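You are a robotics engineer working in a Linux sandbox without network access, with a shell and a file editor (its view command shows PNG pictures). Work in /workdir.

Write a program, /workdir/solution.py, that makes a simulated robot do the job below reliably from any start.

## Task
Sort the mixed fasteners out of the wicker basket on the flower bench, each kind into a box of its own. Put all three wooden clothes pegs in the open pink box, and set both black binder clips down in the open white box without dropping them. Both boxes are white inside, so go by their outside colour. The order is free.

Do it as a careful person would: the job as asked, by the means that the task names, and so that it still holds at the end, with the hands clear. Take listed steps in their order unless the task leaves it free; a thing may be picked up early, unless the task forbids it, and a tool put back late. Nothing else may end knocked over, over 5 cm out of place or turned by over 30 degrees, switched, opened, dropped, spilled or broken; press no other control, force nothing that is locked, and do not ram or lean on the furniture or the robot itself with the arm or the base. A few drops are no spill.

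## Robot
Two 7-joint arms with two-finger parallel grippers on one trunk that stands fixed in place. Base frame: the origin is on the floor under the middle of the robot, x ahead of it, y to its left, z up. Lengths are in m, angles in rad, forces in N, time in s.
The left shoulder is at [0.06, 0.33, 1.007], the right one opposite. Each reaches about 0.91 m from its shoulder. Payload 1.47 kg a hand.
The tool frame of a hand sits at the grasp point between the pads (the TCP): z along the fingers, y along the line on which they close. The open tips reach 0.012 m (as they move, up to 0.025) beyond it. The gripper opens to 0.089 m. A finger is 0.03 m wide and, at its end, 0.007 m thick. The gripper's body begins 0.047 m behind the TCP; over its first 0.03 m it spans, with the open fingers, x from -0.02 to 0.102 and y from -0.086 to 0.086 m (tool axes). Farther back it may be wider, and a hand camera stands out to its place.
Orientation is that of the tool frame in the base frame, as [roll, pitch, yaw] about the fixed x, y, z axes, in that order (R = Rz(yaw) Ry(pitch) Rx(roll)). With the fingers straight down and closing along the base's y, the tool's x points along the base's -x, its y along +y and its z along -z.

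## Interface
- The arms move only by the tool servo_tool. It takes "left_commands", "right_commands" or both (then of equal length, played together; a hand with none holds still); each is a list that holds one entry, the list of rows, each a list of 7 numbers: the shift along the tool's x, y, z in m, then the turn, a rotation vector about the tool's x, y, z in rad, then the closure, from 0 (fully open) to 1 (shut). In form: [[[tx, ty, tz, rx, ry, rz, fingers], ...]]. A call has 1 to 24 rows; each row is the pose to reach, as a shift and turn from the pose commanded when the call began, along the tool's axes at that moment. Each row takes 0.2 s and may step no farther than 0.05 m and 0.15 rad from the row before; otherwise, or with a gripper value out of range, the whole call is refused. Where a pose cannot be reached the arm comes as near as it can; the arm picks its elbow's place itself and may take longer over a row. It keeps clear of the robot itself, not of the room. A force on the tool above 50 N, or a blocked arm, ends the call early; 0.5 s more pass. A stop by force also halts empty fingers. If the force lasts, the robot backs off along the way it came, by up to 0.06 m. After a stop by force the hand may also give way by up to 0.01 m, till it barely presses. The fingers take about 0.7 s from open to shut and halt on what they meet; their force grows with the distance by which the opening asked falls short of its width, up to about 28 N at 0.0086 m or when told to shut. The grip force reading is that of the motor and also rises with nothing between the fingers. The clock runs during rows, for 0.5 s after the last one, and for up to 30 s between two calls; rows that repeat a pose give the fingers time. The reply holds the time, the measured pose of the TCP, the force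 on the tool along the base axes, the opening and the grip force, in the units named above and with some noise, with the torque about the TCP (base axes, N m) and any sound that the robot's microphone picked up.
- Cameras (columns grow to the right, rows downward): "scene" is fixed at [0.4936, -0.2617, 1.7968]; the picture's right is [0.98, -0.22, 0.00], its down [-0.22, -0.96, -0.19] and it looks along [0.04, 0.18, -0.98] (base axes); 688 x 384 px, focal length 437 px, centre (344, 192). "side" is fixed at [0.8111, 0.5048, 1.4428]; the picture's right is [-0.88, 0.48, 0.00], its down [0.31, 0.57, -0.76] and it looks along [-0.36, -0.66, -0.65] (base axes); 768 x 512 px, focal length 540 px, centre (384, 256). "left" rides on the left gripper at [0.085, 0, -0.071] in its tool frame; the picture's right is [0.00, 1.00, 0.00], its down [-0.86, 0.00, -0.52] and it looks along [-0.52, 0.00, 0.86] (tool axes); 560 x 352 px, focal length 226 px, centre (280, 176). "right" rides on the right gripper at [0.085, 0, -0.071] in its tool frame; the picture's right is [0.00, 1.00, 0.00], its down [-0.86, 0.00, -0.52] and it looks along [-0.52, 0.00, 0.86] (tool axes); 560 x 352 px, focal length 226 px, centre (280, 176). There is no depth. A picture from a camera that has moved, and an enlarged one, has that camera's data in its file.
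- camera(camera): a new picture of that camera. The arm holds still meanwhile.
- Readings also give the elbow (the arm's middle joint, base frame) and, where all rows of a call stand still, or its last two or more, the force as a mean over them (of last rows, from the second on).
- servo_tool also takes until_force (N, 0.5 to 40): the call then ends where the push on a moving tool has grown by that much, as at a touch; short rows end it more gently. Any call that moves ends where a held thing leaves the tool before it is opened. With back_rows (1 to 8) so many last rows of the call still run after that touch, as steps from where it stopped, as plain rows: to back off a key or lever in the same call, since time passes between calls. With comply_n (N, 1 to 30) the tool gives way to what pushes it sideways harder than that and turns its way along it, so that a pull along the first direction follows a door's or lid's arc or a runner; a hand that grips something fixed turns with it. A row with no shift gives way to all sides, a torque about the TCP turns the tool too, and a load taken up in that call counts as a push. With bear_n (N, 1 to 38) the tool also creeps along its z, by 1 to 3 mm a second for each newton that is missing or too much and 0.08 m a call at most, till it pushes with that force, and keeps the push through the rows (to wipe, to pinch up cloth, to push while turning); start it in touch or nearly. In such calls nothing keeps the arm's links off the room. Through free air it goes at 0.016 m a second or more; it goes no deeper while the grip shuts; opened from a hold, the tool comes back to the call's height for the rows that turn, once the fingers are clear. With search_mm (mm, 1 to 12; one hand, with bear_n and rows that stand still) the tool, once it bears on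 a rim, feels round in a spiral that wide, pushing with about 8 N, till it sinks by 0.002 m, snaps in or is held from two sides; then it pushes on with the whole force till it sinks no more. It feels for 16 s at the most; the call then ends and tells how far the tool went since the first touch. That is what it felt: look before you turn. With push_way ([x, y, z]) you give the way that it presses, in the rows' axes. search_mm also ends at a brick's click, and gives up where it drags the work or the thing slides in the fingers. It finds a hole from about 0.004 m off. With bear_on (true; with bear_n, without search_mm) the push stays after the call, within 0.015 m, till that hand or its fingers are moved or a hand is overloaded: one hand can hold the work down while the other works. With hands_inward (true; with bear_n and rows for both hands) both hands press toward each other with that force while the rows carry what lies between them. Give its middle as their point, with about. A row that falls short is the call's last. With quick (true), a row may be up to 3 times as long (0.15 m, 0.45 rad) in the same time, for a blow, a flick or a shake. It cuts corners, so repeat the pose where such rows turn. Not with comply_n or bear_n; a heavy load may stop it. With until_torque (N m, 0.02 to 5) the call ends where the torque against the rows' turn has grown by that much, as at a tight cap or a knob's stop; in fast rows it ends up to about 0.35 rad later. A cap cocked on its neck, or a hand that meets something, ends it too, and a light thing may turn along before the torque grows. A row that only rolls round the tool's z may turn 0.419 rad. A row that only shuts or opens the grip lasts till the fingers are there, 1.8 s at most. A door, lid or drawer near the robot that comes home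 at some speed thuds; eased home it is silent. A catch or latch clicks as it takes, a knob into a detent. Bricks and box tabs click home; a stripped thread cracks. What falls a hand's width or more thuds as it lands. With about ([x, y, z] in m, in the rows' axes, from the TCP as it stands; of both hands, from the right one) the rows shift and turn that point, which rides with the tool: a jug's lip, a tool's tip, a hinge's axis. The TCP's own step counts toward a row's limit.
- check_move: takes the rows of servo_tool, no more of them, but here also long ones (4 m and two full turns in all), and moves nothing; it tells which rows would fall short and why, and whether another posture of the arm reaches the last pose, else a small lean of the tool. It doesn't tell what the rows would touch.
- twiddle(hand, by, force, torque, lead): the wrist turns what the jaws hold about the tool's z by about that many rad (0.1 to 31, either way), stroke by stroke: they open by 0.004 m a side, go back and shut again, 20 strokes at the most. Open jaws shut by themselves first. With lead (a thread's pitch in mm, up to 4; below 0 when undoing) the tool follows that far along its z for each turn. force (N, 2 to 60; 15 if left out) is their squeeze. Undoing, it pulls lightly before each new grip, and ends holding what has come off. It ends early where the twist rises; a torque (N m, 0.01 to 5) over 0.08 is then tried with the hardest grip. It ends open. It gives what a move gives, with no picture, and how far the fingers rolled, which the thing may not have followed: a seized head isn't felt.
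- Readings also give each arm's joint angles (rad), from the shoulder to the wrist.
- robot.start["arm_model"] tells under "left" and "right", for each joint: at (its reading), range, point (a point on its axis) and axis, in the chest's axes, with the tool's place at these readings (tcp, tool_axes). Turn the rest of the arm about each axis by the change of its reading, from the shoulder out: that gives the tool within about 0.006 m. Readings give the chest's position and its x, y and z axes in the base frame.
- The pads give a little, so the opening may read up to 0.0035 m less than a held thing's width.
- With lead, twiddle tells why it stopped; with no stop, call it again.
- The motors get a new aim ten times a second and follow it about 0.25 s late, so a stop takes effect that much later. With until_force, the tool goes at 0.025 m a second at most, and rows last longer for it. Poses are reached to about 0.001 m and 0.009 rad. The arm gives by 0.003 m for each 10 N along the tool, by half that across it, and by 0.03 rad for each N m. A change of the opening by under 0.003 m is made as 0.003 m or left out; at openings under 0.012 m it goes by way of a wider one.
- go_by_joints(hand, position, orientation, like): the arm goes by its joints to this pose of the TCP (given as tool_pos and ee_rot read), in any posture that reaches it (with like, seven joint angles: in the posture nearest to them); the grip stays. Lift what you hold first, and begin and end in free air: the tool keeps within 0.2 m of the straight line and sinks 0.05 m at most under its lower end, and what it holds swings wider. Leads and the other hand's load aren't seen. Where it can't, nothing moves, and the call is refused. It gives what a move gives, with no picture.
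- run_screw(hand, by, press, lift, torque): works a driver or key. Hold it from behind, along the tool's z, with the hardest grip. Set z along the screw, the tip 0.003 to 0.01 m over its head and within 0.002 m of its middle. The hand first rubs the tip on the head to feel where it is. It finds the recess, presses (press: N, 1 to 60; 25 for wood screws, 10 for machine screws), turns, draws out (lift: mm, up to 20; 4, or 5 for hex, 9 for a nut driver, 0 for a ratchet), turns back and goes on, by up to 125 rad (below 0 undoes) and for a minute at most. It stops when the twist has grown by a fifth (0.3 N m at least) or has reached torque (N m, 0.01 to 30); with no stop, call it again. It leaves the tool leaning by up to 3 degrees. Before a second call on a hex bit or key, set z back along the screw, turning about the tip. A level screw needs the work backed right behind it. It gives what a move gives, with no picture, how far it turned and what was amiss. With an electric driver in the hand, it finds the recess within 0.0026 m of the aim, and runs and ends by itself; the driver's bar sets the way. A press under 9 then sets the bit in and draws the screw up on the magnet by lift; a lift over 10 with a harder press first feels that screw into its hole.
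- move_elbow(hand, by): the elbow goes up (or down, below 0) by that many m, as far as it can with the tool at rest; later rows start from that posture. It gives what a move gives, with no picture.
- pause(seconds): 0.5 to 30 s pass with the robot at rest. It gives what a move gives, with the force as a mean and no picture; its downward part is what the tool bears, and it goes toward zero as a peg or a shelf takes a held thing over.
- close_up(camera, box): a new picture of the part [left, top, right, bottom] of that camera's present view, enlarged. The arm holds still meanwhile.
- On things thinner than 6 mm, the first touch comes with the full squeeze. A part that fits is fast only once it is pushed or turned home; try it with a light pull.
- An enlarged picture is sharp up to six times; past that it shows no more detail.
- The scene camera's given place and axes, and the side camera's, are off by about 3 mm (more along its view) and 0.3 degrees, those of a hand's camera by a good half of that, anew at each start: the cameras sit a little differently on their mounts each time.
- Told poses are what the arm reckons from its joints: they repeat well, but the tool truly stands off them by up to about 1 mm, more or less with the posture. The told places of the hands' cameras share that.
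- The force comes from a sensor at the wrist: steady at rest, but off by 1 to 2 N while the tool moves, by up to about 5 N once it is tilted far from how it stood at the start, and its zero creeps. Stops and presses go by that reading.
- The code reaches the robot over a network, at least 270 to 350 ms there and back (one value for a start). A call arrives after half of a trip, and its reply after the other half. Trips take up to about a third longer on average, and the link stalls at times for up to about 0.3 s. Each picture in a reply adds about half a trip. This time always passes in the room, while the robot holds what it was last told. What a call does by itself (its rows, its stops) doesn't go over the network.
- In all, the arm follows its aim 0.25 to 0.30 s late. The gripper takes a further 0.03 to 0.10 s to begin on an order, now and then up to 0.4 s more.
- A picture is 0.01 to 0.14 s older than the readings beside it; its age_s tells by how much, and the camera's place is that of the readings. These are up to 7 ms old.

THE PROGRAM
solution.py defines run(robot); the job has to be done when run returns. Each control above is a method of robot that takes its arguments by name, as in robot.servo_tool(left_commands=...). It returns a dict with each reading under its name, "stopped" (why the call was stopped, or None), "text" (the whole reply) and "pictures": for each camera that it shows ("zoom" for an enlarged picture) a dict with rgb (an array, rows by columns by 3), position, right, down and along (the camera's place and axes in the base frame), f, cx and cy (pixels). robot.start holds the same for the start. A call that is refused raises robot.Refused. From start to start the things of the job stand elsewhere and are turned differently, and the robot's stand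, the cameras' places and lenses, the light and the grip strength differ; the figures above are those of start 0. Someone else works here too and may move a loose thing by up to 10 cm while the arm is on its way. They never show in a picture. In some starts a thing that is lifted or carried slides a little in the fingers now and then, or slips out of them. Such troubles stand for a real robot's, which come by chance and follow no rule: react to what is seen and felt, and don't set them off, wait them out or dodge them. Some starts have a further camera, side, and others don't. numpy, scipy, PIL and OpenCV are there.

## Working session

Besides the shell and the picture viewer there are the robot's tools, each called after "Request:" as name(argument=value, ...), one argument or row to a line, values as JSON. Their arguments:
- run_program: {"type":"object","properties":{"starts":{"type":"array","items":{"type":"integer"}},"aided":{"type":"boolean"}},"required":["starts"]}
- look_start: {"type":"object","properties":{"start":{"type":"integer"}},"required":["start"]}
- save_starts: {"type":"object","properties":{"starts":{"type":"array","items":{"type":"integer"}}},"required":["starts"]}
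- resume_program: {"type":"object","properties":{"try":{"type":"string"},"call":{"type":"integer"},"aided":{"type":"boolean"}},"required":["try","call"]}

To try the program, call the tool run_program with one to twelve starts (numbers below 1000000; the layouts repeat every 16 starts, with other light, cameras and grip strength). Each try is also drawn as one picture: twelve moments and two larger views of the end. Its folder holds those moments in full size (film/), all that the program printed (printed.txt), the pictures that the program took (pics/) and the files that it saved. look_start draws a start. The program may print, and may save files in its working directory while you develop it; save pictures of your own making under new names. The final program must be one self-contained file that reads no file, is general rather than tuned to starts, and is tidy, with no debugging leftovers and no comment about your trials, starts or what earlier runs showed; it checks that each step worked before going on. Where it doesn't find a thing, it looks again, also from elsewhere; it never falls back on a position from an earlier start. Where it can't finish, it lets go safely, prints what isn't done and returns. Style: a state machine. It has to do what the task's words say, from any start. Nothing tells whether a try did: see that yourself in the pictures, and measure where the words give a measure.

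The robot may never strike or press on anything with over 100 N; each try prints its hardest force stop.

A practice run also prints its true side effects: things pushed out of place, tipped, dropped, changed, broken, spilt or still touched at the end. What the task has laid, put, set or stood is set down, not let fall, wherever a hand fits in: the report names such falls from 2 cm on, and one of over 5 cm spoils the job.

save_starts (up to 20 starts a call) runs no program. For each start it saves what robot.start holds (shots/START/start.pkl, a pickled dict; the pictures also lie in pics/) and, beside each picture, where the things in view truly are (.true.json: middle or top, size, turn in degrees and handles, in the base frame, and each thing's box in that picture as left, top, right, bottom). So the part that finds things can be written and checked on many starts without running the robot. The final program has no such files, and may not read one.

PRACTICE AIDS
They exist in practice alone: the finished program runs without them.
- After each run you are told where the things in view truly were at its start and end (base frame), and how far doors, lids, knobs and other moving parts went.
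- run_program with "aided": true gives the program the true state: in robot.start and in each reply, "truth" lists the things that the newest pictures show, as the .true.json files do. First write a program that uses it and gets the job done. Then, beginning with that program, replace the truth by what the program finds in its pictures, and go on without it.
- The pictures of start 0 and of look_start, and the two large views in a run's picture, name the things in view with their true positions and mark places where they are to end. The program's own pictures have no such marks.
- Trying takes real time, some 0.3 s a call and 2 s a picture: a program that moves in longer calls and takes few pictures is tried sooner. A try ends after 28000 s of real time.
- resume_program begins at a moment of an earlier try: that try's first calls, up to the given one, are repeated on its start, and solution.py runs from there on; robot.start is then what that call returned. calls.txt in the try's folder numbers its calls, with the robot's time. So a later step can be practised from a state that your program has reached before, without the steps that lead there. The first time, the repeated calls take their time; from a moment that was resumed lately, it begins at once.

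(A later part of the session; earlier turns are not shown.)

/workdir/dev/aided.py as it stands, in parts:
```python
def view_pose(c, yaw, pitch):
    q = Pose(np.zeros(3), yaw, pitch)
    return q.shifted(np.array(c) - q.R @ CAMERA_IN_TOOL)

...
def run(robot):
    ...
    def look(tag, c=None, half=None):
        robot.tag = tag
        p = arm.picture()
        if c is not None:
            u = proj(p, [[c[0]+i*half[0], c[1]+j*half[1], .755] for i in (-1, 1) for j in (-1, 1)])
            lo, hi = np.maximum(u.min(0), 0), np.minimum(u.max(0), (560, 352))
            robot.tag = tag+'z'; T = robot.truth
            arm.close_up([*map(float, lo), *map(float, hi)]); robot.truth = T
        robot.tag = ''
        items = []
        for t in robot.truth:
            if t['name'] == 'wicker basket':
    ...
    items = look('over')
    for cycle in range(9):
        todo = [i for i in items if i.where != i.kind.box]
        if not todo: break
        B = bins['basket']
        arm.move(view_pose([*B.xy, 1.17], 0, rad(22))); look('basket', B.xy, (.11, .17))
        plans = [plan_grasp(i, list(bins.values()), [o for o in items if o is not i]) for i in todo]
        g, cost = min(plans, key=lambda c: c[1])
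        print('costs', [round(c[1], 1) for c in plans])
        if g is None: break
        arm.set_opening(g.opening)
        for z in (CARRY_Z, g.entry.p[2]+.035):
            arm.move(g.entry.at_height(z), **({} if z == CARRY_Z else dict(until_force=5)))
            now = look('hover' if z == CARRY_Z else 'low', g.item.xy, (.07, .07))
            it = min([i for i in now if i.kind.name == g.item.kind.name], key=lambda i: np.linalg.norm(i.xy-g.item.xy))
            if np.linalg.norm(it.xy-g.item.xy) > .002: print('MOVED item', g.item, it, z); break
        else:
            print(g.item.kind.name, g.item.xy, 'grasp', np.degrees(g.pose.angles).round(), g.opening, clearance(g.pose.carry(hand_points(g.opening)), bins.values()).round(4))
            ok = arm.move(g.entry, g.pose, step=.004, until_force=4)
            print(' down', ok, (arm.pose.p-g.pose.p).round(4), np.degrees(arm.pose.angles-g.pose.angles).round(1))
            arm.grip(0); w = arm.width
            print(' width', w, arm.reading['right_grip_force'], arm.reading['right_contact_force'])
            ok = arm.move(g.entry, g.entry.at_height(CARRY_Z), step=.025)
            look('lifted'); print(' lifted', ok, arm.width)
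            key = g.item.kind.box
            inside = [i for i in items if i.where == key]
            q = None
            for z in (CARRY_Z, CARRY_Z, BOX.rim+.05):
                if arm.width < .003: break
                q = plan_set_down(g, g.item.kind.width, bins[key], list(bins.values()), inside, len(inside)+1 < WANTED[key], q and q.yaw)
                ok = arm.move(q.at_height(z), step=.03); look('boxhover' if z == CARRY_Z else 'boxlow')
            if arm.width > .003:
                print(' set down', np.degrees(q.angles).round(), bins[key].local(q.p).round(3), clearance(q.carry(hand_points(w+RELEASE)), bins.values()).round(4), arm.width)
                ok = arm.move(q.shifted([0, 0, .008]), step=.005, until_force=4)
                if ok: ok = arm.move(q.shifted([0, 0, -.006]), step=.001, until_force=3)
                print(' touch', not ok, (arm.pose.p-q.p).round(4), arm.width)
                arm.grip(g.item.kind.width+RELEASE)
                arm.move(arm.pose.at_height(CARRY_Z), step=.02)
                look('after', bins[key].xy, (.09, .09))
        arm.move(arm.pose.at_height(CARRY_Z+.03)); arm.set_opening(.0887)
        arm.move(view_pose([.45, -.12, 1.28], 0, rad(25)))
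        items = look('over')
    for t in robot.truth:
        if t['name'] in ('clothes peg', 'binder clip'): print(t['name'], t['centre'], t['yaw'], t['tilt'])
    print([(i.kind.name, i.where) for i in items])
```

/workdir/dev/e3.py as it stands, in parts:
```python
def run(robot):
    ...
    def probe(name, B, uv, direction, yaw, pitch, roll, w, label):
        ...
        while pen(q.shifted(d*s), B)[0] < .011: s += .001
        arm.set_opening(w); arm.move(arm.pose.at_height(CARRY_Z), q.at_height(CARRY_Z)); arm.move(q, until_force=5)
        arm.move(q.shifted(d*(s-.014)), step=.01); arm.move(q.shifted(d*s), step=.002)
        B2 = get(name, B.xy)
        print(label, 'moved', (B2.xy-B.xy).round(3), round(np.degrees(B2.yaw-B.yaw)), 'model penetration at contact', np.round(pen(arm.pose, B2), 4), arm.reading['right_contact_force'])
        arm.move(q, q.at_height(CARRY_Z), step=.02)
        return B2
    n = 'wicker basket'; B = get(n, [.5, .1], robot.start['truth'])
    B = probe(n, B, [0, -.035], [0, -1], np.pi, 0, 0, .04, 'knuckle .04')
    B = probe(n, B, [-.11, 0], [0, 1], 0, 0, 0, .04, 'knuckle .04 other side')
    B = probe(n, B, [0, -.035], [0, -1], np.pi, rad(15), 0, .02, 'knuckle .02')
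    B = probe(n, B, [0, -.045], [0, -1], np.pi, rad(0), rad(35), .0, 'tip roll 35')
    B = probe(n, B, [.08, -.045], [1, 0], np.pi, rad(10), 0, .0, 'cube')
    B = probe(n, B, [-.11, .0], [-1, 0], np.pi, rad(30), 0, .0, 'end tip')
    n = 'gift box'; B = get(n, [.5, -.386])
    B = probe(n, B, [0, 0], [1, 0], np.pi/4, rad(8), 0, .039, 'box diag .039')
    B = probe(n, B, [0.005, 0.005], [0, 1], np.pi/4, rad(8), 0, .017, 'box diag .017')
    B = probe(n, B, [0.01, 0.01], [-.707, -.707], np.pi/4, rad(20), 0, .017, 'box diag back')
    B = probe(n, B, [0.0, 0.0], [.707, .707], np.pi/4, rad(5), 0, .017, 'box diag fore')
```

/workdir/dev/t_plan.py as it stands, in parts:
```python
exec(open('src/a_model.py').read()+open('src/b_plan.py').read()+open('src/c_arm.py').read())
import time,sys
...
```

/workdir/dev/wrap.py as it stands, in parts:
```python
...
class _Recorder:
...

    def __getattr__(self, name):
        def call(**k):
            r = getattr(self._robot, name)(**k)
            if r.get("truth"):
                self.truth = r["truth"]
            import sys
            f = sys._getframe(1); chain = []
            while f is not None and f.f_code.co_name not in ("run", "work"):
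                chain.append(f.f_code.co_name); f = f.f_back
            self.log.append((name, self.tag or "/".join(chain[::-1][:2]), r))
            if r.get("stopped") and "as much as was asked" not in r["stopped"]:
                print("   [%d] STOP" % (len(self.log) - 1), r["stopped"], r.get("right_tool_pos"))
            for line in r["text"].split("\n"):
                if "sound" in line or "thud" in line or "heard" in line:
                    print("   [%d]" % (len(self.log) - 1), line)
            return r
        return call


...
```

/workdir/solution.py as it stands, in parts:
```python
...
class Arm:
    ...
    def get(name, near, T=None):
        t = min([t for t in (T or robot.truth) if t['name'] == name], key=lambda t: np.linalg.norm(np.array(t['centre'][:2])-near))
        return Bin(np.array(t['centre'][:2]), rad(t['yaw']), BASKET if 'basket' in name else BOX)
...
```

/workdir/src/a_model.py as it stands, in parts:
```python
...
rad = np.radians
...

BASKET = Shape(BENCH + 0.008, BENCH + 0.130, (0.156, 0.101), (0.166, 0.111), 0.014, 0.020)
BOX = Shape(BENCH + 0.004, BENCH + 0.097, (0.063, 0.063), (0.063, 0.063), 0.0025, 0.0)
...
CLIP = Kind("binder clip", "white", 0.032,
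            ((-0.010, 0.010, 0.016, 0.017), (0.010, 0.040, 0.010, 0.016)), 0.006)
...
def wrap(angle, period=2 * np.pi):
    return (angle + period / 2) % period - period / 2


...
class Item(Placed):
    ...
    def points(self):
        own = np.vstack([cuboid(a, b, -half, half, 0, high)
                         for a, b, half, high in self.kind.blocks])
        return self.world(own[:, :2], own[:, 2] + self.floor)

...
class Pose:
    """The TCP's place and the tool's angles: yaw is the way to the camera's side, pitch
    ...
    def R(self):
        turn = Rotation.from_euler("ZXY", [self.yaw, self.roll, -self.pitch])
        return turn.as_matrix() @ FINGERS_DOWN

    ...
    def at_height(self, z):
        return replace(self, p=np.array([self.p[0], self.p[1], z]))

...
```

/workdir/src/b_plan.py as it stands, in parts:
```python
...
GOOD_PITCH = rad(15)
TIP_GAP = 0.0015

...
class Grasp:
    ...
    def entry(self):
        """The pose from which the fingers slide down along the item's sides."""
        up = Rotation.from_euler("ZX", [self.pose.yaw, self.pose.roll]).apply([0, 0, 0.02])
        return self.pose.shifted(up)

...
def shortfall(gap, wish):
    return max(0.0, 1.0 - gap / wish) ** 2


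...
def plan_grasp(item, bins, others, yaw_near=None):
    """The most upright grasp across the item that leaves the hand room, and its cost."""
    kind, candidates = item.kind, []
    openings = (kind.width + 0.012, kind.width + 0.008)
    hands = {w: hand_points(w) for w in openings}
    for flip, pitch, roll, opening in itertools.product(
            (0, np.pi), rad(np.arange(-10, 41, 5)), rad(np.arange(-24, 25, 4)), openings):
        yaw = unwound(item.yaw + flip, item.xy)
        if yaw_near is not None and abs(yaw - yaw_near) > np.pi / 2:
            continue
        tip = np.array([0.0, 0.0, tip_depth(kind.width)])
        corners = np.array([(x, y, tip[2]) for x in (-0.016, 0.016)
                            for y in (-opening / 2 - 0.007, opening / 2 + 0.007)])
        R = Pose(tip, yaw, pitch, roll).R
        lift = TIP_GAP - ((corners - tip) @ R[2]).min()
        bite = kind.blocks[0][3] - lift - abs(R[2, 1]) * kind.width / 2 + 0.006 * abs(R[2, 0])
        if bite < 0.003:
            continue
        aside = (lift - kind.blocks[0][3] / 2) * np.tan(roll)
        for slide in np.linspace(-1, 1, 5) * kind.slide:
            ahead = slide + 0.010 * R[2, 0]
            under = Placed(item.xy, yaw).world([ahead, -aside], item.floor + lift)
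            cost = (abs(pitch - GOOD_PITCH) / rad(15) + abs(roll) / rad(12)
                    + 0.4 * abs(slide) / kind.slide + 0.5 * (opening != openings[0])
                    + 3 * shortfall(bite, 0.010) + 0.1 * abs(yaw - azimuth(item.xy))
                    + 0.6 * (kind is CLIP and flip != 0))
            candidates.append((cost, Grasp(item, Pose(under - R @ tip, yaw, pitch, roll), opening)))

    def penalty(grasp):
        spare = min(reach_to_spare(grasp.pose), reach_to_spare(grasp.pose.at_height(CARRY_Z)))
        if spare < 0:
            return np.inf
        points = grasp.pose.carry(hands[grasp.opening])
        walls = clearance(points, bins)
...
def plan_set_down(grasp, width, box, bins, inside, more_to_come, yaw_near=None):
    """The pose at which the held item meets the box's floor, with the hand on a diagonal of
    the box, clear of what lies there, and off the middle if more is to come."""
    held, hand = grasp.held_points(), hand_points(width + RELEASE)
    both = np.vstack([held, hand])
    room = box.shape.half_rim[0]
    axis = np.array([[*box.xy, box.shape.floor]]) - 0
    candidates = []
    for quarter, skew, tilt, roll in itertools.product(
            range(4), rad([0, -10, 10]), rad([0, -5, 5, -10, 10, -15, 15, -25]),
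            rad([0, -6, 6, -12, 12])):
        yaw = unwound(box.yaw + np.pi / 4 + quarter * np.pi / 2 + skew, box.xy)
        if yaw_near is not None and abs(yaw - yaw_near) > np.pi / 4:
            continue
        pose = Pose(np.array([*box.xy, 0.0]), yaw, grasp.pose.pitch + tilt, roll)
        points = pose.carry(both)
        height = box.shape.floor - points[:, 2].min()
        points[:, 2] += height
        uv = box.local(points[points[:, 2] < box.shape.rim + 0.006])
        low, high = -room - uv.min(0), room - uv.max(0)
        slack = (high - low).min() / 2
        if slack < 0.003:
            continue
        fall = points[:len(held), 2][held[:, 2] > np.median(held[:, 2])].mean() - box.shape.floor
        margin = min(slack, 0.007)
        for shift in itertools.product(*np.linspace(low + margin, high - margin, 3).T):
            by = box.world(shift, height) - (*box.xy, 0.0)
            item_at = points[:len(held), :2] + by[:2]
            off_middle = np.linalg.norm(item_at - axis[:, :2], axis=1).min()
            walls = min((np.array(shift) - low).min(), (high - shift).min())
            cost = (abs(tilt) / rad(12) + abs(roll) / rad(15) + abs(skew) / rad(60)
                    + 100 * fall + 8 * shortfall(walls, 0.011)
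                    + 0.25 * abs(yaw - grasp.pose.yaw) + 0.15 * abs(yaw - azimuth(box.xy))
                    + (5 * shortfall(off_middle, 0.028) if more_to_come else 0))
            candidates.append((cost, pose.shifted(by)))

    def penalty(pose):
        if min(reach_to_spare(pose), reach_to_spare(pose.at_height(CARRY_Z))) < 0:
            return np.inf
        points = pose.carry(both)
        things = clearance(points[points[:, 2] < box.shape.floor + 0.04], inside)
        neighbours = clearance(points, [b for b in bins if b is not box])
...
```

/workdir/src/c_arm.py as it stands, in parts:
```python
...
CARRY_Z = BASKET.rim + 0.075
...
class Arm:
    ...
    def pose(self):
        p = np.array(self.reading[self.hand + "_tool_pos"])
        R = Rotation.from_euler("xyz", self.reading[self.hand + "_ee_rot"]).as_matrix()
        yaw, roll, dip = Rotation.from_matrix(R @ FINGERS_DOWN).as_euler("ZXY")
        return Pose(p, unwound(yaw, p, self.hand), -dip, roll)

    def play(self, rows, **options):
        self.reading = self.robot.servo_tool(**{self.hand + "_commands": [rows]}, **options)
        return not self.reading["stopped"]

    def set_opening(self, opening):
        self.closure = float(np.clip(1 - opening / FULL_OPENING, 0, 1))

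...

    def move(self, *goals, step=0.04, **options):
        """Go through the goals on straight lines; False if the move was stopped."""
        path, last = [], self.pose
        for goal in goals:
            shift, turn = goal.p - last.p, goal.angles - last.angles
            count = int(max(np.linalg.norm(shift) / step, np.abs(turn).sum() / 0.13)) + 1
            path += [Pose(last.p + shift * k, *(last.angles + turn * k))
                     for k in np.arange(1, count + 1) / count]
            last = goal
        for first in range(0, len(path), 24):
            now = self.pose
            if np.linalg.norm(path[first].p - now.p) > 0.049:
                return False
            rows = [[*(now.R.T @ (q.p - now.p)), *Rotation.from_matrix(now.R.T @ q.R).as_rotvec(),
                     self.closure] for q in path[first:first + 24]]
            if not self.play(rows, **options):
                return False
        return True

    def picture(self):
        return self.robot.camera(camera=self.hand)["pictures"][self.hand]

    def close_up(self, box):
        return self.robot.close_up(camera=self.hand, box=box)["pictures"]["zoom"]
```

```bash
cd /workdir; python3 - <<'E'
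s=open('src/c_arm.py').read()
a=s.index('    def move('); b=s.index('    def picture(')
s=s[:a]+'''    def move(self, *goals, step=0.04, **options):
        """Go through the goals on straight lines; False if the move was stopped."""
        goals = list(goals)
        for _ in range(12):
            start = last = self.pose
            path = []
            while goals and len(path) < 24:
                shift, turn = goals[0].p - last.p, goals[0].angles - last.angles
                count = int(max(np.linalg.norm(shift) / step, np.abs(turn).sum() / 0.13)) + 1
                path += [Pose(last.p + shift * k, *(last.angles + turn * k))
                         for k in np.arange(1, count + 1) / count]
                if len(path) <= 24:
                    last = goals.pop(0)
            back = start.R.T
            rows = [[*(back @ (q.p - start.p)), *Rotation.from_matrix(back @ q.R).as_rotvec(),
                     self.closure] for q in path[:24]]
            if not self.play(rows, **options):
                return False
            if not goals:
                return True
        return False

'''+s[b:]
open('src/c_arm.py','w').write(s)
s=open('dev/e3.py').read()
a=s.index("    B = probe(n, B, [0, -.035], [0, -1], np.pi, 0, 0, .04"); b=s.index("    n = 'gift box'")
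s=s[:a]+'''    B = probe(n, B, [-.09, -.035], [0, -1], 0, rad(0), 0, .04, 'knuckle .04')
    B = probe(n, B, [-.125, 0], [0, 1], 0, 0, rad(8), .04, 'knuckle .04 other side roll 8')
    B = probe(n, B, [-.09, -.035], [0, -1], 0, rad(15), 0, .02, 'knuckle .02')
    B = probe(n, B, [0, -.055], [0, -1], np.pi, rad(0), rad(35), .0, 'tip roll 35')
    B = probe(n, B, [.08, -.045], [1, 0], np.pi, rad(10), 0, .0, 'cube')
    B = probe(n, B, [-.11, -.03], [-1, 0], np.pi, rad(30), 0, .0, 'end tip')
'''+s[b:]
open('dev/e3.py','w').write(s)
E
cat src/a_model.py src/b_plan.py src/c_arm.py dev/e3.py dev/wrap.py > solution.py
```

```text
(no output)
```

Request:
run_program(
  starts=[17],
  aided=true,
)

```text
start 17: the program ran to its end; ended at 183 s after 54 calls; force stops 0; side effects: none; picture: runs/008_start17/film.png
truly, at the start (base frame, m): clothes peg middle [0.525, 0.08, 0.751], turned -90.0 degrees; gift box middle [0.5, -0.386, 0.788], turned -71.0 degrees; clothes peg middle [0.585, 0.01, 0.751], turned -90.0 degrees; clothes peg middle [0.55, 0.16, 0.751], turned -90.0 degrees; binder clip middle [0.58, 0.095, 0.751], turned -90.0 degrees; gift box middle [0.436, -0.183, 0.788], turned -79.0 degrees; binder clip middle [0.53, 0.01, 0.751], turned -90.0 degrees; wicker basket middle [0.53, 0.1, 0.805], turned -90.0 degrees; clothes peg jaw middle [0.525, 0.075, 0.76], turned to -0.0 degrees (shut 0.0, open 17.0); clothes peg jaw middle [0.55, 0.155, 0.76], turned to -0.0 degrees (shut 0.0, open 17.0); binder clip jaw middle [0.53, 0.005, 0.761], turned to -0.0 degrees (shut 0.0, open 28.0); binder clip jaw middle [0.58, 0.09, 0.761], turned to -0.0 degrees (shut 0.0, open 28.0); clothes peg jaw middle [0.585, 0.005, 0.76], turned to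 -0.0 degrees (shut 0.0, open 17.0)
truly, at the end (base frame, m): clothes peg middle [0.503, 0.065, 0.751], turned -84.0 degrees; gift box middle [0.511, -0.388, 0.788], turned -69.0 degrees; clothes peg middle [0.57, 0.001, 0.751], turned -84.0 degrees; clothes peg middle [0.52, 0.149, 0.751], turned -84.0 degrees; binder clip middle [0.557, 0.086, 0.751], turned -84.0 degrees; gift box middle [0.436, -0.183, 0.788], turned -79.0 degrees; binder clip middle [0.515, -0.004, 0.751], turned -84.0 degrees; gold wrapping sheet middle [0.787, -0.373, 0.747], its own corners [[0.699, -0.301, 0.75], [0.715, -0.462, 0.74], [0.874, -0.448, 0.74], [0.86, -0.284, 0.74]], 100% lying open; tool drawer middle [0.575, -0.198, 0.617], slid to 0.0 (shut 0.0, open 0.3); small grey offcut middle [0.84, -0.443, 0.747], its own corners [[0.817, -0.378, 0.754], [0.821, -0.446, 0.745], [0.862, -0.554, 0.741], [0.86, -0.393, 0.753]], 100% lying open; binder clip jaw middle [0.516, -0.008, 0.761], turned to -0.0 degrees (shut 0.0, open 28.0); black paper offcut middle [0.807, -0.197, 0.744], its own corners [[0.733, -0.14, 0.756], [0.75, -0.255, 0.751], [0.875, -0.279, 0.741], [0.869, -0.115, 0.74]], 100% lying open; clothes peg jaw middle [0.571, -0.003, 0.76], turned to -0.0 degrees (shut 0.0, open 17.0); short maroon offcut middle [0.836, -0.209, 0.742], its own corners [[0.795, -0.181, 0.742], [0.78, -0.256, 0.748], [0.891, -0.284, 0.741], [0.878, -0.115, 0.74]], 100% lying open
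truly, parts that move: clothes peg jaw turns from 0 (shut) to 17 (open) degrees: -0 at the start, -0 to -0 on the way, -0 at the end; clothes peg jaw turns from 0 (shut) to 17 (open) degrees: -0 at the start, -0 to -0 on the way, -0 at the end; binder clip jaw turns from 0 (shut) to 28 (open) degrees: -0 at the start, -0 to -0 on the way, -0 at the end; binder clip jaw turns from 0 (shut) to 28 (open) degrees: -0 at the start, -0 to -0 on the way, -0 at the end; clothes peg jaw turns from 0 (shut) to 17 (open) degrees: -0 at the start, -0 to -0 on the way, -0 at the end; tool drawer slides from 0 (shut) to 300 (open) mm: 0 at the start, 0 to 0 on the way, 0 at the end; ribbon drawer slides from 0 (shut) to 300 (open) mm: 0 at the start, 0 to 0 on the way, 0 at the end; clothes peg jaw turns from 0 (shut) to 17 (open) degrees: -0 at the start, -0 to -0 on the way, -0 at the end
knuckle .04 moved [-0.003  0.001] 1 model penetration at contact [0.0057 0.8231] [2.5, -0.9, 1.4]
knuckle .04 other side roll 8 moved [-0.005  0.003] 1 model penetration at contact [0.0051 0.8699] [-10.8, -3.3, 26.6]
   [16] STOP stopped in row 17 (right hand): the arm was blocked (hand on something outside); the commanded pose is now the measured one [0.4682, 0.2051, 0.7982]
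knuckle .02 moved [-0.008 -0.004] 1 model penetration at contact [-0.0049  0.8417] [-0.2, 0.2, 0.6]
tip roll 35 moved [-0.006 -0.021] 3 model penetration at contact [0.0039 0.7584] [2.0, -0.6, 0.9]
cube moved [ 0.    -0.001] 0 model penetration at contact [0.0088 0.8673] [0.4, 1.9, 0.8]
end tip moved [-0.002  0.008] 0 model penetration at contact [0.0028 0.7667] [-0.3, -2.3, 1.9]
box diag .039 moved [-0.001 -0.007] 3 model penetration at contact [0.0023 0.82  ] [-0.1, 0.4, 0.2]
box diag .017 moved [0.009 0.006] -1 model penetration at contact [2.000e-04 8.165e-01] [-0.4, -0.1, 0.0]
box diag back moved [-0.012  0.006] 0 model penetration at contact [0.0018 0.8342] [0.0, 0.1, -0.6]
box diag fore moved [ 0.015 -0.007] 0 model penetration at contact [-1.00e-04  8.16e-01] [-0.4, 0.3, 0.1]
```

```bash
cd /workdir; python3 - <<'E'
s=open('src/a_model.py').read()
s=s.replace("(0.156, 0.101), (0.166, 0.111), 0.014, 0.020)","(0.158, 0.104), (0.170, 0.115), 0.010, 0.020)")
open('src/a_model.py','w').write(s)
s=open('src/b_plan.py').read()
s=s.replace("TIP_GAP = 0.0015","TIP_GAP = 0.001")
s=s.replace("openings = (kind.width + 0.012, kind.width + 0.008)","openings = (kind.width + 0.012, kind.width + 0.009)")
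s=s.replace("rad(np.arange(-24, 25, 4))","rad(np.arange(-18, 19, 3))")
s=s.replace("if bite < 0.003:","if bite < 0.0065:").replace("+ 0.006 * abs(R[2, 0])","+ 0.008 * abs(R[2, 0])")
s=s.replace("0.6 * (kind is CLIP and flip != 0)","1.0 * (kind is CLIP and flip != 0)")
s=s.replace("rad([0, -5, 5, -10, 10, -15, 15, -25]),\n            rad([0, -6, 6, -12, 12])","rad(np.arange(-25, 26, 5)),\n            rad([0, -7, 7, -14, 14])")
s=s.replace("fall = points[:len(held), 2][held[:, 2] > np.median(held[:, 2])].mean() - box.shape.floor","fall = points[:len(held), 2].mean() - box.shape.floor - grasp.item.kind.blocks[0][3] / 2")
s=s.replace("abs(tilt) / rad(12) + abs(roll) / rad(15)","abs(tilt) / rad(25) + abs(roll) / rad(15)").replace("+ 100 * fall +","+ (fall / 0.009) ** 2 +")
s=s.replace("5 * shortfall(off_middle, 0.028)","6 * shortfall(off_middle, 0.028)")
open('src/b_plan.py','w').write(s)
s=open('dev/wrap.py').read()
s=s.replace('''            if r.get("truth"):
                self.truth = r["truth"]
''','''            if r.get("truth"):
                self.watch(r)
                self.truth = r["truth"]
''').replace('''    def __getattr__''','''    def watch(self, r):
        if "right_tool_pos" not in r: return
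        tcp = np.array(r["right_tool_pos"])
        if not hasattr(self, "seen"): self.seen = list(self.start["truth"])
        for t in r["truth"]:
            if t["name"] not in ("clothes peg", "binder clip", "gift box", "wicker basket"): continue
            c = np.array(t["centre"])
            same = [o for o in self.seen if o["name"] == t["name"]]
            o = min(same, key=lambda o: np.linalg.norm(c - o["centre"]))
            if np.linalg.norm(c - o["centre"]) > .003 and np.linalg.norm(c - tcp) > .05:
                print("   [%d] t=%s TRUE MOVE" % (len(self.log), r["t"]), t["name"], t["centre"], t["yaw"], t["tilt"], "tcp", tcp)
        names = {t["name"] for t in r["truth"]}
        self.seen = list(r["truth"]) + [o for o in self.seen if o["name"] not in names]

    def __getattr__''')
open('dev/wrap.py','w').write(s)
s=open('dev/aided.py').read()
s=s.replace("""        p = arm.picture()
        if c is not None:""","""        if tag in ('lifted', 'boxlow') or tag == 'over' and len(bins) == 3: p = c = None
        else: p = arm.picture()
        if c is not None:""")
s=s.replace("""        arm.move(arm.pose.at_height(CARRY_Z+.03)); arm.set_opening(.0887)
        arm.move(view_pose([.45, -.12, 1.28], 0, rad(25)))
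""","""        if arm.pose.p[2] < CARRY_Z-.01: arm.move(arm.pose.at_height(CARRY_Z))
        arm.set_opening(.0887)
        if arm.width < .003:
            arm.move(view_pose([*arm.pose.p[:2], 1.17], 0, rad(22))); look('lost', arm.pose.p[:2]+(.05, 0), (.12, .18))
""")
s=s.replace("g.entry.p[2]+.035","g.entry.p[2]+.03").replace("for z in (CARRY_Z, CARRY_Z, BOX.rim+.05)","for z in (CARRY_Z, BOX.rim+.05)")
s=s.replace("[round(c[1], 1) for c in plans]","[round(float(c[1]), 1) for c in plans]")
open('dev/aided.py','w').write(s)
E
python3 dev/t_plan.py; cat src/a_model.py src/b_plan.py src/c_arm.py dev/aided.py dev/wrap.py > solution.py
```

```text
0 binder clip [0.63  0.079] [ 90.   0. -12.] 0.044 2.92 0.0064 | [25. 20.  0.] [ 0.028 -0.   ] 0.0052 1.0 0.2 0.1
0 binder clip [ 0.58  -0.006] [90.  0.  0.] 0.044 1.31 0.0087 | [115.  10.  14.] [0.009 0.02 ] 0.0059 0.0042 0.1 0.2
0 clothes peg [0.575 0.08 ] [90. 15.  0.] 0.022 0.09 0.0411 | [65. 10. 14.] [0.01  0.027] 0.007 1.0 0.1 0.2
0 clothes peg [0.635 0.01 ] [-90.  15.  12.] 0.022 1.82 0.0076 | [-115.    5.   14.] [0.01  0.027] 0.0076 0.0255 0.2 0.2
0 clothes peg [0.6  0.16] [90. 20.  0.] 0.022 0.48 0.026 | [65. 10.  0.] [ 0.009 -0.   ] 0.0068 0.0034 0.1 0.2
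5 binder clip [0.58  0.129] [ 90.   0. -12.] 0.044 2.91 0.0064 | [61. 20.  0.] [ 0.028 -0.   ] 0.0052 1.0 0.2 0.1
5 binder clip [0.53  0.044] [90.  0.  0.] 0.044 1.3 0.0087 | [-119.    5.    0.] [ 0.003 -0.   ] 0.0071 0.0081 0.1 0.1
5 clothes peg [0.525 0.13 ] [90. 15.  0.] 0.022 0.08 0.0411 | [52. 10. 14.] [0.01  0.027] 0.007 1.0 0.1 0.2
5 clothes peg [0.585 0.06 ] [-90.  15.  12.] 0.022 1.81 0.0076 | [-128.    5.   14.] [0.01  0.027] 0.0076 0.0255 0.3 0.2
5 clothes peg [0.55 0.21] [90. 15. -3.] 0.022 0.39 0.0299 | [52.  5.  0.] [0.003 0.   ] 0.0136 0.0039 0.1 0.2
6 binder clip [0.53  0.079] [ 90.   0. -12.] 0.044 2.91 0.0064 | [139.  20.   0.] [ 0.028 -0.   ] 0.0052 1.0 0.4 0.1
6 binder clip [ 0.48  -0.006] [90.  0.  0.] 0.044 1.3 0.0087 | [-41.   5.   0.] [ 0.003 -0.   ] 0.0071 0.0081 0.1 0.1
6 clothes peg [0.475 0.08 ] [90. 15.  0.] 0.022 0.08 0.0411 | [20. 10. 14.] [0.01  0.027] 0.007 1.0 0.1 0.2
6 clothes peg [0.535 0.01 ] [-90.  15.  12.] 0.022 1.81 0.0076 | [ 20.   5. -14.] [ 0.01  -0.027] 0.0076 0.0255 0.4 0.2
6 clothes peg [0.5  0.16] [90. 15.  0.] 0.022 0.07 0.0261 | [20.  0.  0.] [-0.002  0.   ] 0.0133 0.0063 0.1 0.3
1148
```

Request:
run_program(
  starts=[1,3,4,6,7,9],
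  aided=true,
)

```text
start 1: the program crashed; ended at 2 s after 1 calls; force stops 0; side effects: none; picture: runs/009_start1/film.png
truly, at the start (base frame, m): clothes peg middle [0.525, 0.08, 0.751], turned -90.0 degrees; gift box middle [0.5, -0.386, 0.788], turned -71.0 degrees; clothes peg middle [0.585, 0.01, 0.751], turned -90.0 degrees; clothes peg middle [0.55, 0.16, 0.751], turned -90.0 degrees; binder clip middle [0.58, 0.095, 0.751], turned -90.0 degrees; gift box middle [0.436, -0.183, 0.788], turned -79.0 degrees; binder clip middle [0.53, 0.01, 0.751], turned -90.0 degrees; wicker basket middle [0.53, 0.1, 0.805], turned -90.0 degrees; clothes peg jaw middle [0.55, 0.155, 0.76], turned to -0.0 degrees (shut 0.0, open 17.0); clothes peg jaw middle [0.525, 0.075, 0.76], turned to -0.0 degrees (shut 0.0, open 17.0); binder clip jaw middle [0.58, 0.09, 0.761], turned to -0.0 degrees (shut 0.0, open 28.0); binder clip jaw middle [0.53, 0.005, 0.761], turned to -0.0 degrees (shut 0.0, open 28.0); clothes peg jaw middle [0.585, 0.005, 0.76], turned to -0.0 degrees (shut 0.0, open 17.0)
truly, at the end (base frame, m): clothes peg middle [0.525, 0.08, 0.751], turned -90.0 degrees; gift box middle [0.5, -0.386, 0.788], turned -71.0 degrees; clothes peg middle [0.585, 0.01, 0.751], turned -90.0 degrees; clothes peg middle [0.55, 0.16, 0.751], turned -90.0 degrees; binder clip middle [0.58, 0.095, 0.751], turned -90.0 degrees; gift box middle [0.436, -0.183, 0.788], turned -79.0 degrees; binder clip middle [0.53, 0.01, 0.751], turned -90.0 degrees; binder clip jaw middle [0.53, 0.005, 0.761], turned to -0.0 degrees (shut 0.0, open 28.0); clothes peg jaw middle [0.585, 0.005, 0.76], turned to -0.0 degrees (shut 0.0, open 17.0)
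truly, parts that move: clothes peg jaw turns from 0 (shut) to 17 (open) degrees: -0 at the start, -0 to -0 on the way, -0 at the end; clothes peg jaw turns from 0 (shut) to 17 (open) degrees: -0 at the start, -0 to -0 on the way, -0 at the end; binder clip jaw turns from 0 (shut) to 28 (open) degrees: -0 at the start, -0 to -0 on the way, -0 at the end; binder clip jaw turns from 0 (shut) to 28 (open) degrees: -0 at the start, -0 to -0 on the way, -0 at the end; clothes peg jaw turns from 0 (shut) to 17 (open) degrees: -0 at the start, -0 to -0 on the way, -0 at the end; binder clip jaw turns from 0 (shut) to 28 (open) degrees: -0 at the start, -0 to -0 on the way, -0 at the end; clothes peg jaw turns from 0 (shut) to 17 (open) degrees: -0 at the start, -0 to -0 on the way, -0 at the end
Traceback (most recent call last):
  File "solution.py", line 592, in run
    _run(rec)
    ~~~~^^^^^
  File "solution.py", line 454, in run
    left.move(Pose(np.array([.28, .27, 1.17]), left.pose.yaw))
    ~~~~~~~~~^^^^^^^^^^^^^^^^^^^^^^^^^^^^^^^^^^^^^^^^^^^^^^^^^
  File "solution.py", line 431, in move
    if not self.play(rows, **options):
           ~~~~~~~~~^^^^^^^^^^^^^^^^^
  File "solution.py", line 405, in play
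    self.reading = self.robot.servo_tool(**{self.hand + "_commands": [rows]}, **options)
                   ~~~~~~~~~~~~~~~~~~~~~^^^^^^^^^^^^^^^^^^^^^^^^^^^^^^^^^^^^^^^^^^^^^^^^
  File "solution.py", line 570, in call
    self.watch(r)
    ~~~~~~~~~~^^^
  File "solution.py", line 559, in watch
    same = [o for o in self.seen if o["name"] == t["name"]]
                       ^^^^^^^^^
TypeError: 'function' object is not iterable

start 3: the program crashed; ended at 2 s after 1 calls; force stops 0; side effects: none; picture: runs/009_start3/film.png
truly, at the start (base frame, m): clothes peg middle [0.575, 0.03, 0.751], turned -90.0 degrees; gift box middle [0.57, -0.436, 0.788], turned -20.0 degrees; clothes peg middle [0.635, -0.04, 0.751], turned -90.0 degrees; clothes peg middle [0.6, 0.11, 0.751], turned -90.0 degrees; binder clip middle [0.63, 0.045, 0.751], turned -90.0 degrees; gift box middle [0.52, -0.25, 0.788], turned -90.0 degrees; binder clip middle [0.58, -0.04, 0.751], turned -90.0 degrees; wicker basket middle [0.58, 0.05, 0.805], turned -90.0 degrees; clothes peg jaw middle [0.575, 0.025, 0.76], turned to -0.0 degrees (shut 0.0, open 17.0); clothes peg jaw middle [0.6, 0.105, 0.76], turned to -0.0 degrees (shut 0.0, open 17.0); binder clip jaw middle [0.58, -0.045, 0.761], turned to -0.0 degrees (shut 0.0, open 28.0); binder clip jaw middle [0.63, 0.04, 0.761], turned to -0.0 degrees (shut 0.0, open 28.0)
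truly, at the end (base frame, m): clothes peg middle [0.575, 0.03, 0.751], turned -90.0 degrees; gift box middle [0.57, -0.436, 0.788], turned -20.0 degrees; clothes peg middle [0.635, -0.04, 0.751], turned -90.0 degrees; clothes peg middle [0.6, 0.11, 0.751], turned -90.0 degrees; binder clip middle [0.63, 0.045, 0.751], turned -90.0 degrees; gift box middle [0.52, -0.25, 0.788], turned -90.0 degrees; binder clip middle [0.58, -0.04, 0.751], turned -90.0 degrees
truly, parts that move: clothes peg jaw turns from 0 (shut) to 17 (open) degrees: -0 at the start, -0 to -0 on the way, -0 at the end; clothes peg jaw turns from 0 (shut) to 17 (open) degrees: -0 at the start, -0 to -0 on the way, -0 at the end; binder clip jaw turns from 0 (shut) to 28 (open) degrees: -0 at the start, -0 to -0 on the way, -0 at the end; binder clip jaw turns from 0 (shut) to 28 (open) degrees: -0 at the start, -0 to -0 on the way, -0 at the end
Traceback (most recent call last):
  File "solution.py", line 592, in run
    _run(rec)
    ~~~~^^^^^
  File "solution.py", line 454, in run
    left.move(Pose(np.array([.28, .27, 1.17]), left.pose.yaw))
    ~~~~~~~~~^^^^^^^^^^^^^^^^^^^^^^^^^^^^^^^^^^^^^^^^^^^^^^^^^
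  File "solution.py", line 431, in move
    if not self.play(rows, **options):
           ~~~~~~~~~^^^^^^^^^^^^^^^^^
  File "solution.py", line 405, in play
    self.reading = self.robot.servo_tool(**{self.hand + "_commands": [rows]}, **options)
                   ~~~~~~~~~~~~~~~~~~~~~^^^^^^^^^^^^^^^^^^^^^^^^^^^^^^^^^^^^^^^^^^^^^^^^
  File "solution.py", line 570, in call
    self.watch(r)
    ~~~~~~~~~~^^^
  File "solution.py", line 559, in watch
    same = [o for o in self.seen if o["name"] == t["name"]]
                       ^^^^^^^^^
TypeError: 'function' object is not iterable

start 4: the program crashed; ended at 2 s after 1 calls; force stops 0; side effects: none; picture: runs/009_start4/film.png
truly, at the start (base frame, m): clothes peg middle [0.525, 0.08, 0.751], turned -90.0 degrees; gift box middle [0.63, -0.2, 0.788], turned -90.0 degrees; clothes peg middle [0.585, 0.01, 0.751], turned -90.0 degrees; clothes peg middle [0.55, 0.16, 0.751], turned -90.0 degrees; binder clip middle [0.58, 0.095, 0.751], turned -90.0 degrees; gift box middle [0.456, -0.31, 0.788], turned 129.0 degrees; binder clip middle [0.53, 0.01, 0.751], turned -90.0 degrees; wicker basket middle [0.53, 0.1, 0.805], turned -90.0 degrees; clothes peg jaw middle [0.525, 0.075, 0.76], turned to -0.0 degrees (shut 0.0, open 17.0); clothes peg jaw middle [0.55, 0.155, 0.76], turned to -0.0 degrees (shut 0.0, open 17.0); binder clip jaw middle [0.53, 0.005, 0.761], turned to -0.0 degrees (shut 0.0, open 28.0); binder clip jaw middle [0.58, 0.09, 0.761], turned to -0.0 degrees (shut 0.0, open 28.0); clothes peg jaw middle [0.585, 0.005, 0.76], turned to -0.0 degrees (shut 0.0, open 17.0)
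truly, at the end (base frame, m): clothes peg middle [0.525, 0.08, 0.751], turned -90.0 degrees; gift box middle [0.63, -0.2, 0.788], turned -90.0 degrees; clothes peg middle [0.585, 0.01, 0.751], turned -90.0 degrees; clothes peg middle [0.55, 0.16, 0.751], turned -90.0 degrees; binder clip middle [0.58, 0.095, 0.751], turned -90.0 degrees; gift box middle [0.456, -0.31, 0.788], turned 129.0 degrees; binder clip middle [0.53, 0.01, 0.751], turned -90.0 degrees; binder clip jaw middle [0.53, 0.005, 0.761], turned to -0.0 degrees (shut 0.0, open 28.0)
truly, parts that move: clothes peg jaw turns from 0 (shut) to 17 (open) degrees: -0 at the start, -0 to -0 on the way, -0 at the end; clothes peg jaw turns from 0 (shut) to 17 (open) degrees: -0 at the start, -0 to -0 on the way, -0 at the end; binder clip jaw turns from 0 (shut) to 28 (open) degrees: -0 at the start, -0 to -0 on the way, -0 at the end; binder clip jaw turns from 0 (shut) to 28 (open) degrees: -0 at the start, -0 to -0 on the way, -0 at the end; clothes peg jaw turns from 0 (shut) to 17 (open) degrees: -0 at the start, -0 to -0 on the way, -0 at the end; binder clip jaw turns from 0 (shut) to 28 (open) degrees: -0 at the start, -0 to -0 on the way, -0 at the end
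Traceback (most recent call last):
  File "solution.py", line 592, in run
    _run(rec)
    ~~~~^^^^^
  File "solution.py", line 454, in run
    left.move(Pose(np.array([.28, .27, 1.17]), left.pose.yaw))
    ~~~~~~~~~^^^^^^^^^^^^^^^^^^^^^^^^^^^^^^^^^^^^^^^^^^^^^^^^^
  File "solution.py", line 431, in move
    if not self.play(rows, **options):
           ~~~~~~~~~^^^^^^^^^^^^^^^^^
  File "solution.py", line 405, in play
    self.reading = self.robot.servo_tool(**{self.hand + "_commands": [rows]}, **options)
                   ~~~~~~~~~~~~~~~~~~~~~^^^^^^^^^^^^^^^^^^^^^^^^^^^^^^^^^^^^^^^^^^^^^^^^
  File "solution.py", line 570, in call
    self.watch(r)
    ~~~~~~~~~~^^^
  File "solution.py", line 559, in watch
    same = [o for o in self.seen if o["name"] == t["name"]]
                       ^^^^^^^^^
TypeError: 'function' object is not iterable

start 6: the program crashed; ended at 2 s after 1 calls; force stops 0; side effects: none; picture: runs/009_start6/film.png
truly, at the start (base frame, m): clothes peg middle [0.475, 0.08, 0.751], turned -90.0 degrees; gift box middle [0.489, -0.384, 0.788], turned -25.0 degrees; clothes peg middle [0.535, 0.01, 0.751], turned -90.0 degrees; clothes peg middle [0.5, 0.16, 0.751], turned -90.0 degrees; binder clip middle [0.53, 0.095, 0.751], turned -90.0 degrees; gift box middle [0.433, -0.163, 0.788], turned 4.0 degrees; binder clip middle [0.48, 0.01, 0.751], turned -90.0 degrees; wicker basket middle [0.48, 0.1, 0.805], turned -90.0 degrees; clothes peg jaw middle [0.475, 0.075, 0.76], turned to -0.0 degrees (shut 0.0, open 17.0); clothes peg jaw middle [0.5, 0.155, 0.76], turned to -0.0 degrees (shut 0.0, open 17.0); binder clip jaw middle [0.48, 0.005, 0.761], turned to -0.0 degrees (shut 0.0, open 28.0); binder clip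 jaw middle [0.53, 0.09, 0.761], turned to -0.0 degrees (shut 0.0, open 28.0); clothes peg jaw middle [0.535, 0.005, 0.76], turned to -0.0 degrees (shut 0.0, open 17.0)
truly, at the end (base frame, m): clothes peg middle [0.475, 0.08, 0.751], turned -90.0 degrees; gift box middle [0.489, -0.384, 0.788], turned -25.0 degrees; clothes peg middle [0.535, 0.01, 0.751], turned -90.0 degrees; clothes peg middle [0.5, 0.16, 0.751], turned -90.0 degrees; binder clip middle [0.53, 0.095, 0.751], turned -90.0 degrees; gift box middle [0.433, -0.163, 0.788], turned 4.0 degrees; binder clip middle [0.48, 0.01, 0.751], turned -90.0 degrees; binder clip jaw middle [0.48, 0.005, 0.761], turned to -0.0 degrees (shut 0.0, open 28.0); clothes peg jaw middle [0.535, 0.005, 0.76], turned to -0.0 degrees (shut 0.0, open 17.0); wicker basket middle [0.48, 0.1, 0.805], turned -90.0 degrees; clothes peg jaw middle [0.475, 0.075, 0.76], turned to -0.0 degrees (shut 0.0, open 17.0); binder clip jaw middle [0.53, 0.09, 0.761], turned to -0.0 degrees (shut 0.0, open 28.0)
truly, parts that move: clothes peg jaw turns from 0 (shut) to 17 (open) degrees: -0 at the start, -0 to -0 on the way, -0 at the end; clothes peg jaw turns from 0 (shut) to 17 (open) degrees: -0 at the start, -0 to -0 on the way, -0 at the end; binder clip jaw turns from 0 (shut) to 28 (open) degrees: -0 at the start, -0 to -0 on the way, -0 at the end; binder clip jaw turns from 0 (shut) to 28 (open) degrees: -0 at the start, -0 to -0 on the way, -0 at the end; clothes peg jaw turns from 0 (shut) to 17 (open) degrees: -0 at the start, -0 to -0 on the way, -0 at the end
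Traceback (most recent call last):
  File "solution.py", line 592, in run
    _run(rec)
    ~~~~^^^^^
  File "solution.py", line 454, in run
    left.move(Pose(np.array([.28, .27, 1.17]), left.pose.yaw))
    ~~~~~~~~~^^^^^^^^^^^^^^^^^^^^^^^^^^^^^^^^^^^^^^^^^^^^^^^^^
  File "solution.py", line 431, in move
    if not self.play(rows, **options):
           ~~~~~~~~~^^^^^^^^^^^^^^^^^
  File "solution.py", line 405, in play
    self.reading = self.robot.servo_tool(**{self.hand + "_commands": [rows]}, **options)
                   ~~~~~~~~~~~~~~~~~~~~~^^^^^^^^^^^^^^^^^^^^^^^^^^^^^^^^^^^^^^^^^^^^^^^^
  File "solution.py", line 570, in call
    self.watch(r)
    ~~~~~~~~~~^^^
  File "solution.py", line 559, in watch
    same = [o for o in self.seen if o["name"] == t["name"]]
                       ^^^^^^^^^
TypeError: 'function' object is not iterable

start 7: the program crashed; ended at 2 s after 1 calls; force stops 0; side effects: none; picture: runs/009_start7/film.png
truly, at the start (base frame, m): clothes peg middle [0.525, 0.03, 0.751], turned -90.0 degrees; gift box middle [0.543, -0.458, 0.788], turned -69.0 degrees; clothes peg middle [0.585, -0.04, 0.751], turned -90.0 degrees; clothes peg middle [0.55, 0.11, 0.751], turned -90.0 degrees; binder clip middle [0.58, 0.045, 0.751], turned -90.0 degrees; gift box middle [0.476, -0.235, 0.788], turned -97.0 degrees; binder clip middle [0.53, -0.04, 0.751], turned -90.0 degrees; wicker basket middle [0.53, 0.05, 0.805], turned -90.0 degrees; clothes peg jaw middle [0.55, 0.105, 0.76], turned to -0.0 degrees (shut 0.0, open 17.0); clothes peg jaw middle [0.525, 0.025, 0.76], turned to -0.0 degrees (shut 0.0, open 17.0); binder clip jaw middle [0.58, 0.04, 0.761], turned to -0.0 degrees (shut 0.0, open 28.0); binder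 clip jaw middle [0.53, -0.045, 0.761], turned to -0.0 degrees (shut 0.0, open 28.0); clothes peg jaw middle [0.585, -0.045, 0.76], turned to -0.0 degrees (shut 0.0, open 17.0)
truly, at the end (base frame, m): clothes peg middle [0.525, 0.03, 0.751], turned -90.0 degrees; gift box middle [0.543, -0.458, 0.788], turned -69.0 degrees; clothes peg middle [0.585, -0.04, 0.751], turned -90.0 degrees; clothes peg middle [0.55, 0.11, 0.751], turned -90.0 degrees; binder clip middle [0.58, 0.045, 0.751], turned -90.0 degrees; gift box middle [0.476, -0.235, 0.788], turned -97.0 degrees; binder clip middle [0.53, -0.04, 0.751], turned -90.0 degrees; binder clip jaw middle [0.53, -0.045, 0.761], turned to -0.0 degrees (shut 0.0, open 28.0); clothes peg jaw middle [0.585, -0.045, 0.76], turned to -0.0 degrees (shut 0.0, open 17.0); wicker basket middle [0.53, 0.05, 0.805], turned -90.0 degrees; clothes peg jaw middle [0.525, 0.025, 0.76], turned to -0.0 degrees (shut 0.0, open 17.0)
truly, parts that move: clothes peg jaw turns from 0 (shut) to 17 (open) degrees: -0 at the start, -0 to -0 on the way, -0 at the end; clothes peg jaw turns from 0 (shut) to 17 (open) degrees: -0 at the start, -0 to -0 on the way, -0 at the end; binder clip jaw turns from 0 (shut) to 28 (open) degrees: -0 at the start, -0 to -0 on the way, -0 at the end; binder clip jaw turns from 0 (shut) to 28 (open) degrees: -0 at the start, -0 to -0 on the way, -0 at the end; clothes peg jaw turns from 0 (shut) to 17 (open) degrees: -0 at the start, -0 to -0 on the way, -0 at the end; binder clip jaw turns from 0 (shut) to 28 (open) degrees: -0 at the start, -0 to -0 on the way, -0 at the end
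Traceback (most recent call last):
  File "solution.py", line 592, in run
    _run(rec)
    ~~~~^^^^^
  File "solution.py", line 454, in run
    left.move(Pose(np.array([.28, .27, 1.17]), left.pose.yaw))
    ~~~~~~~~~^^^^^^^^^^^^^^^^^^^^^^^^^^^^^^^^^^^^^^^^^^^^^^^^^
  File "solution.py", line 431, in move
    if not self.play(rows, **options):
           ~~~~~~~~~^^^^^^^^^^^^^^^^^
  File "solution.py", line 405, in play
    self.reading = self.robot.servo_tool(**{self.hand + "_commands": [rows]}, **options)
                   ~~~~~~~~~~~~~~~~~~~~~^^^^^^^^^^^^^^^^^^^^^^^^^^^^^^^^^^^^^^^^^^^^^^^^
  File "solution.py", line 570, in call
    self.watch(r)
    ~~~~~~~~~~^^^
  File "solution.py", line 559, in watch
    same = [o for o in self.seen if o["name"] == t["name"]]
                       ^^^^^^^^^
TypeError: 'function' object is not iterable

start 9: the program crashed; ended at 3 s after 1 calls; force stops 0; side effects: none; picture: runs/009_start9/film.png
truly, at the start (base frame, m): clothes peg middle [0.525, 0.03, 0.751], turned -90.0 degrees; gift box middle [0.63, -0.25, 0.788], turned -90.0 degrees; clothes peg middle [0.585, -0.04, 0.751], turned -90.0 degrees; clothes peg middle [0.55, 0.11, 0.751], turned -90.0 degrees; binder clip middle [0.58, 0.045, 0.751], turned -90.0 degrees; gift box middle [0.451, -0.336, 0.788], turned -3.0 degrees; binder clip middle [0.53, -0.04, 0.751], turned -90.0 degrees; wicker basket middle [0.53, 0.05, 0.805], turned -90.0 degrees; clothes peg jaw middle [0.525, 0.025, 0.76], turned to -0.0 degrees (shut 0.0, open 17.0); clothes peg jaw middle [0.55, 0.105, 0.76], turned to -0.0 degrees (shut 0.0, open 17.0); binder clip jaw middle [0.53, -0.045, 0.761], turned to -0.0 degrees (shut 0.0, open 28.0); binder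 clip jaw middle [0.58, 0.04, 0.761], turned to -0.0 degrees (shut 0.0, open 28.0); clothes peg jaw middle [0.585, -0.045, 0.76], turned to -0.0 degrees (shut 0.0, open 17.0)
truly, at the end (base frame, m): clothes peg middle [0.525, 0.03, 0.751], turned -90.0 degrees; gift box middle [0.63, -0.25, 0.788], turned -90.0 degrees; clothes peg middle [0.585, -0.04, 0.751], turned -90.0 degrees; clothes peg middle [0.55, 0.11, 0.751], turned -90.0 degrees; binder clip middle [0.58, 0.045, 0.751], turned -90.0 degrees; gift box middle [0.451, -0.336, 0.788], turned -3.0 degrees; binder clip middle [0.53, -0.04, 0.751], turned -90.0 degrees; binder clip jaw middle [0.53, -0.045, 0.761], turned to -0.0 degrees (shut 0.0, open 28.0)
truly, parts that move: clothes peg jaw turns from 0 (shut) to 17 (open) degrees: -0 at the start, -0 to -0 on the way, -0 at the end; clothes peg jaw turns from 0 (shut) to 17 (open) degrees: -0 at the start, -0 to -0 on the way, -0 at the end; binder clip jaw turns from 0 (shut) to 28 (open) degrees: -0 at the start, -0 to -0 on the way, -0 at the end; binder clip jaw turns from 0 (shut) to 28 (open) degrees: -0 at the start, -0 to -0 on the way, -0 at the end; clothes peg jaw turns from 0 (shut) to 17 (open) degrees: -0 at the start, -0 to -0 on the way, -0 at the end; binder clip jaw turns from 0 (shut) to 28 (open) degrees: -0 at the start, -0 to -0 on the way, -0 at the end
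Traceback (most recent call last):
  File "solution.py", line 592, in run
    _run(rec)
    ~~~~^^^^^
  File "solution.py", line 454, in run
    left.move(Pose(np.array([.28, .27, 1.17]), left.pose.yaw))
    ~~~~~~~~~^^^^^^^^^^^^^^^^^^^^^^^^^^^^^^^^^^^^^^^^^^^^^^^^^
  File "solution.py", line 431, in move
    if not self.play(rows, **options):
           ~~~~~~~~~^^^^^^^^^^^^^^^^^
  File "solution.py", line 405, in play
    self.reading = self.robot.servo_tool(**{self.hand + "_commands": [rows]}, **options)
                   ~~~~~~~~~~~~~~~~~~~~~^^^^^^^^^^^^^^^^^^^^^^^^^^^^^^^^^^^^^^^^^^^^^^^^
  File "solution.py", line 570, in call
    self.watch(r)
    ~~~~~~~~~~^^^
  File "solution.py", line 559, in watch
    same = [o for o in self.seen if o["name"] == t["name"]]
                       ^^^^^^^^^
TypeError: 'function' object is not iterable
```

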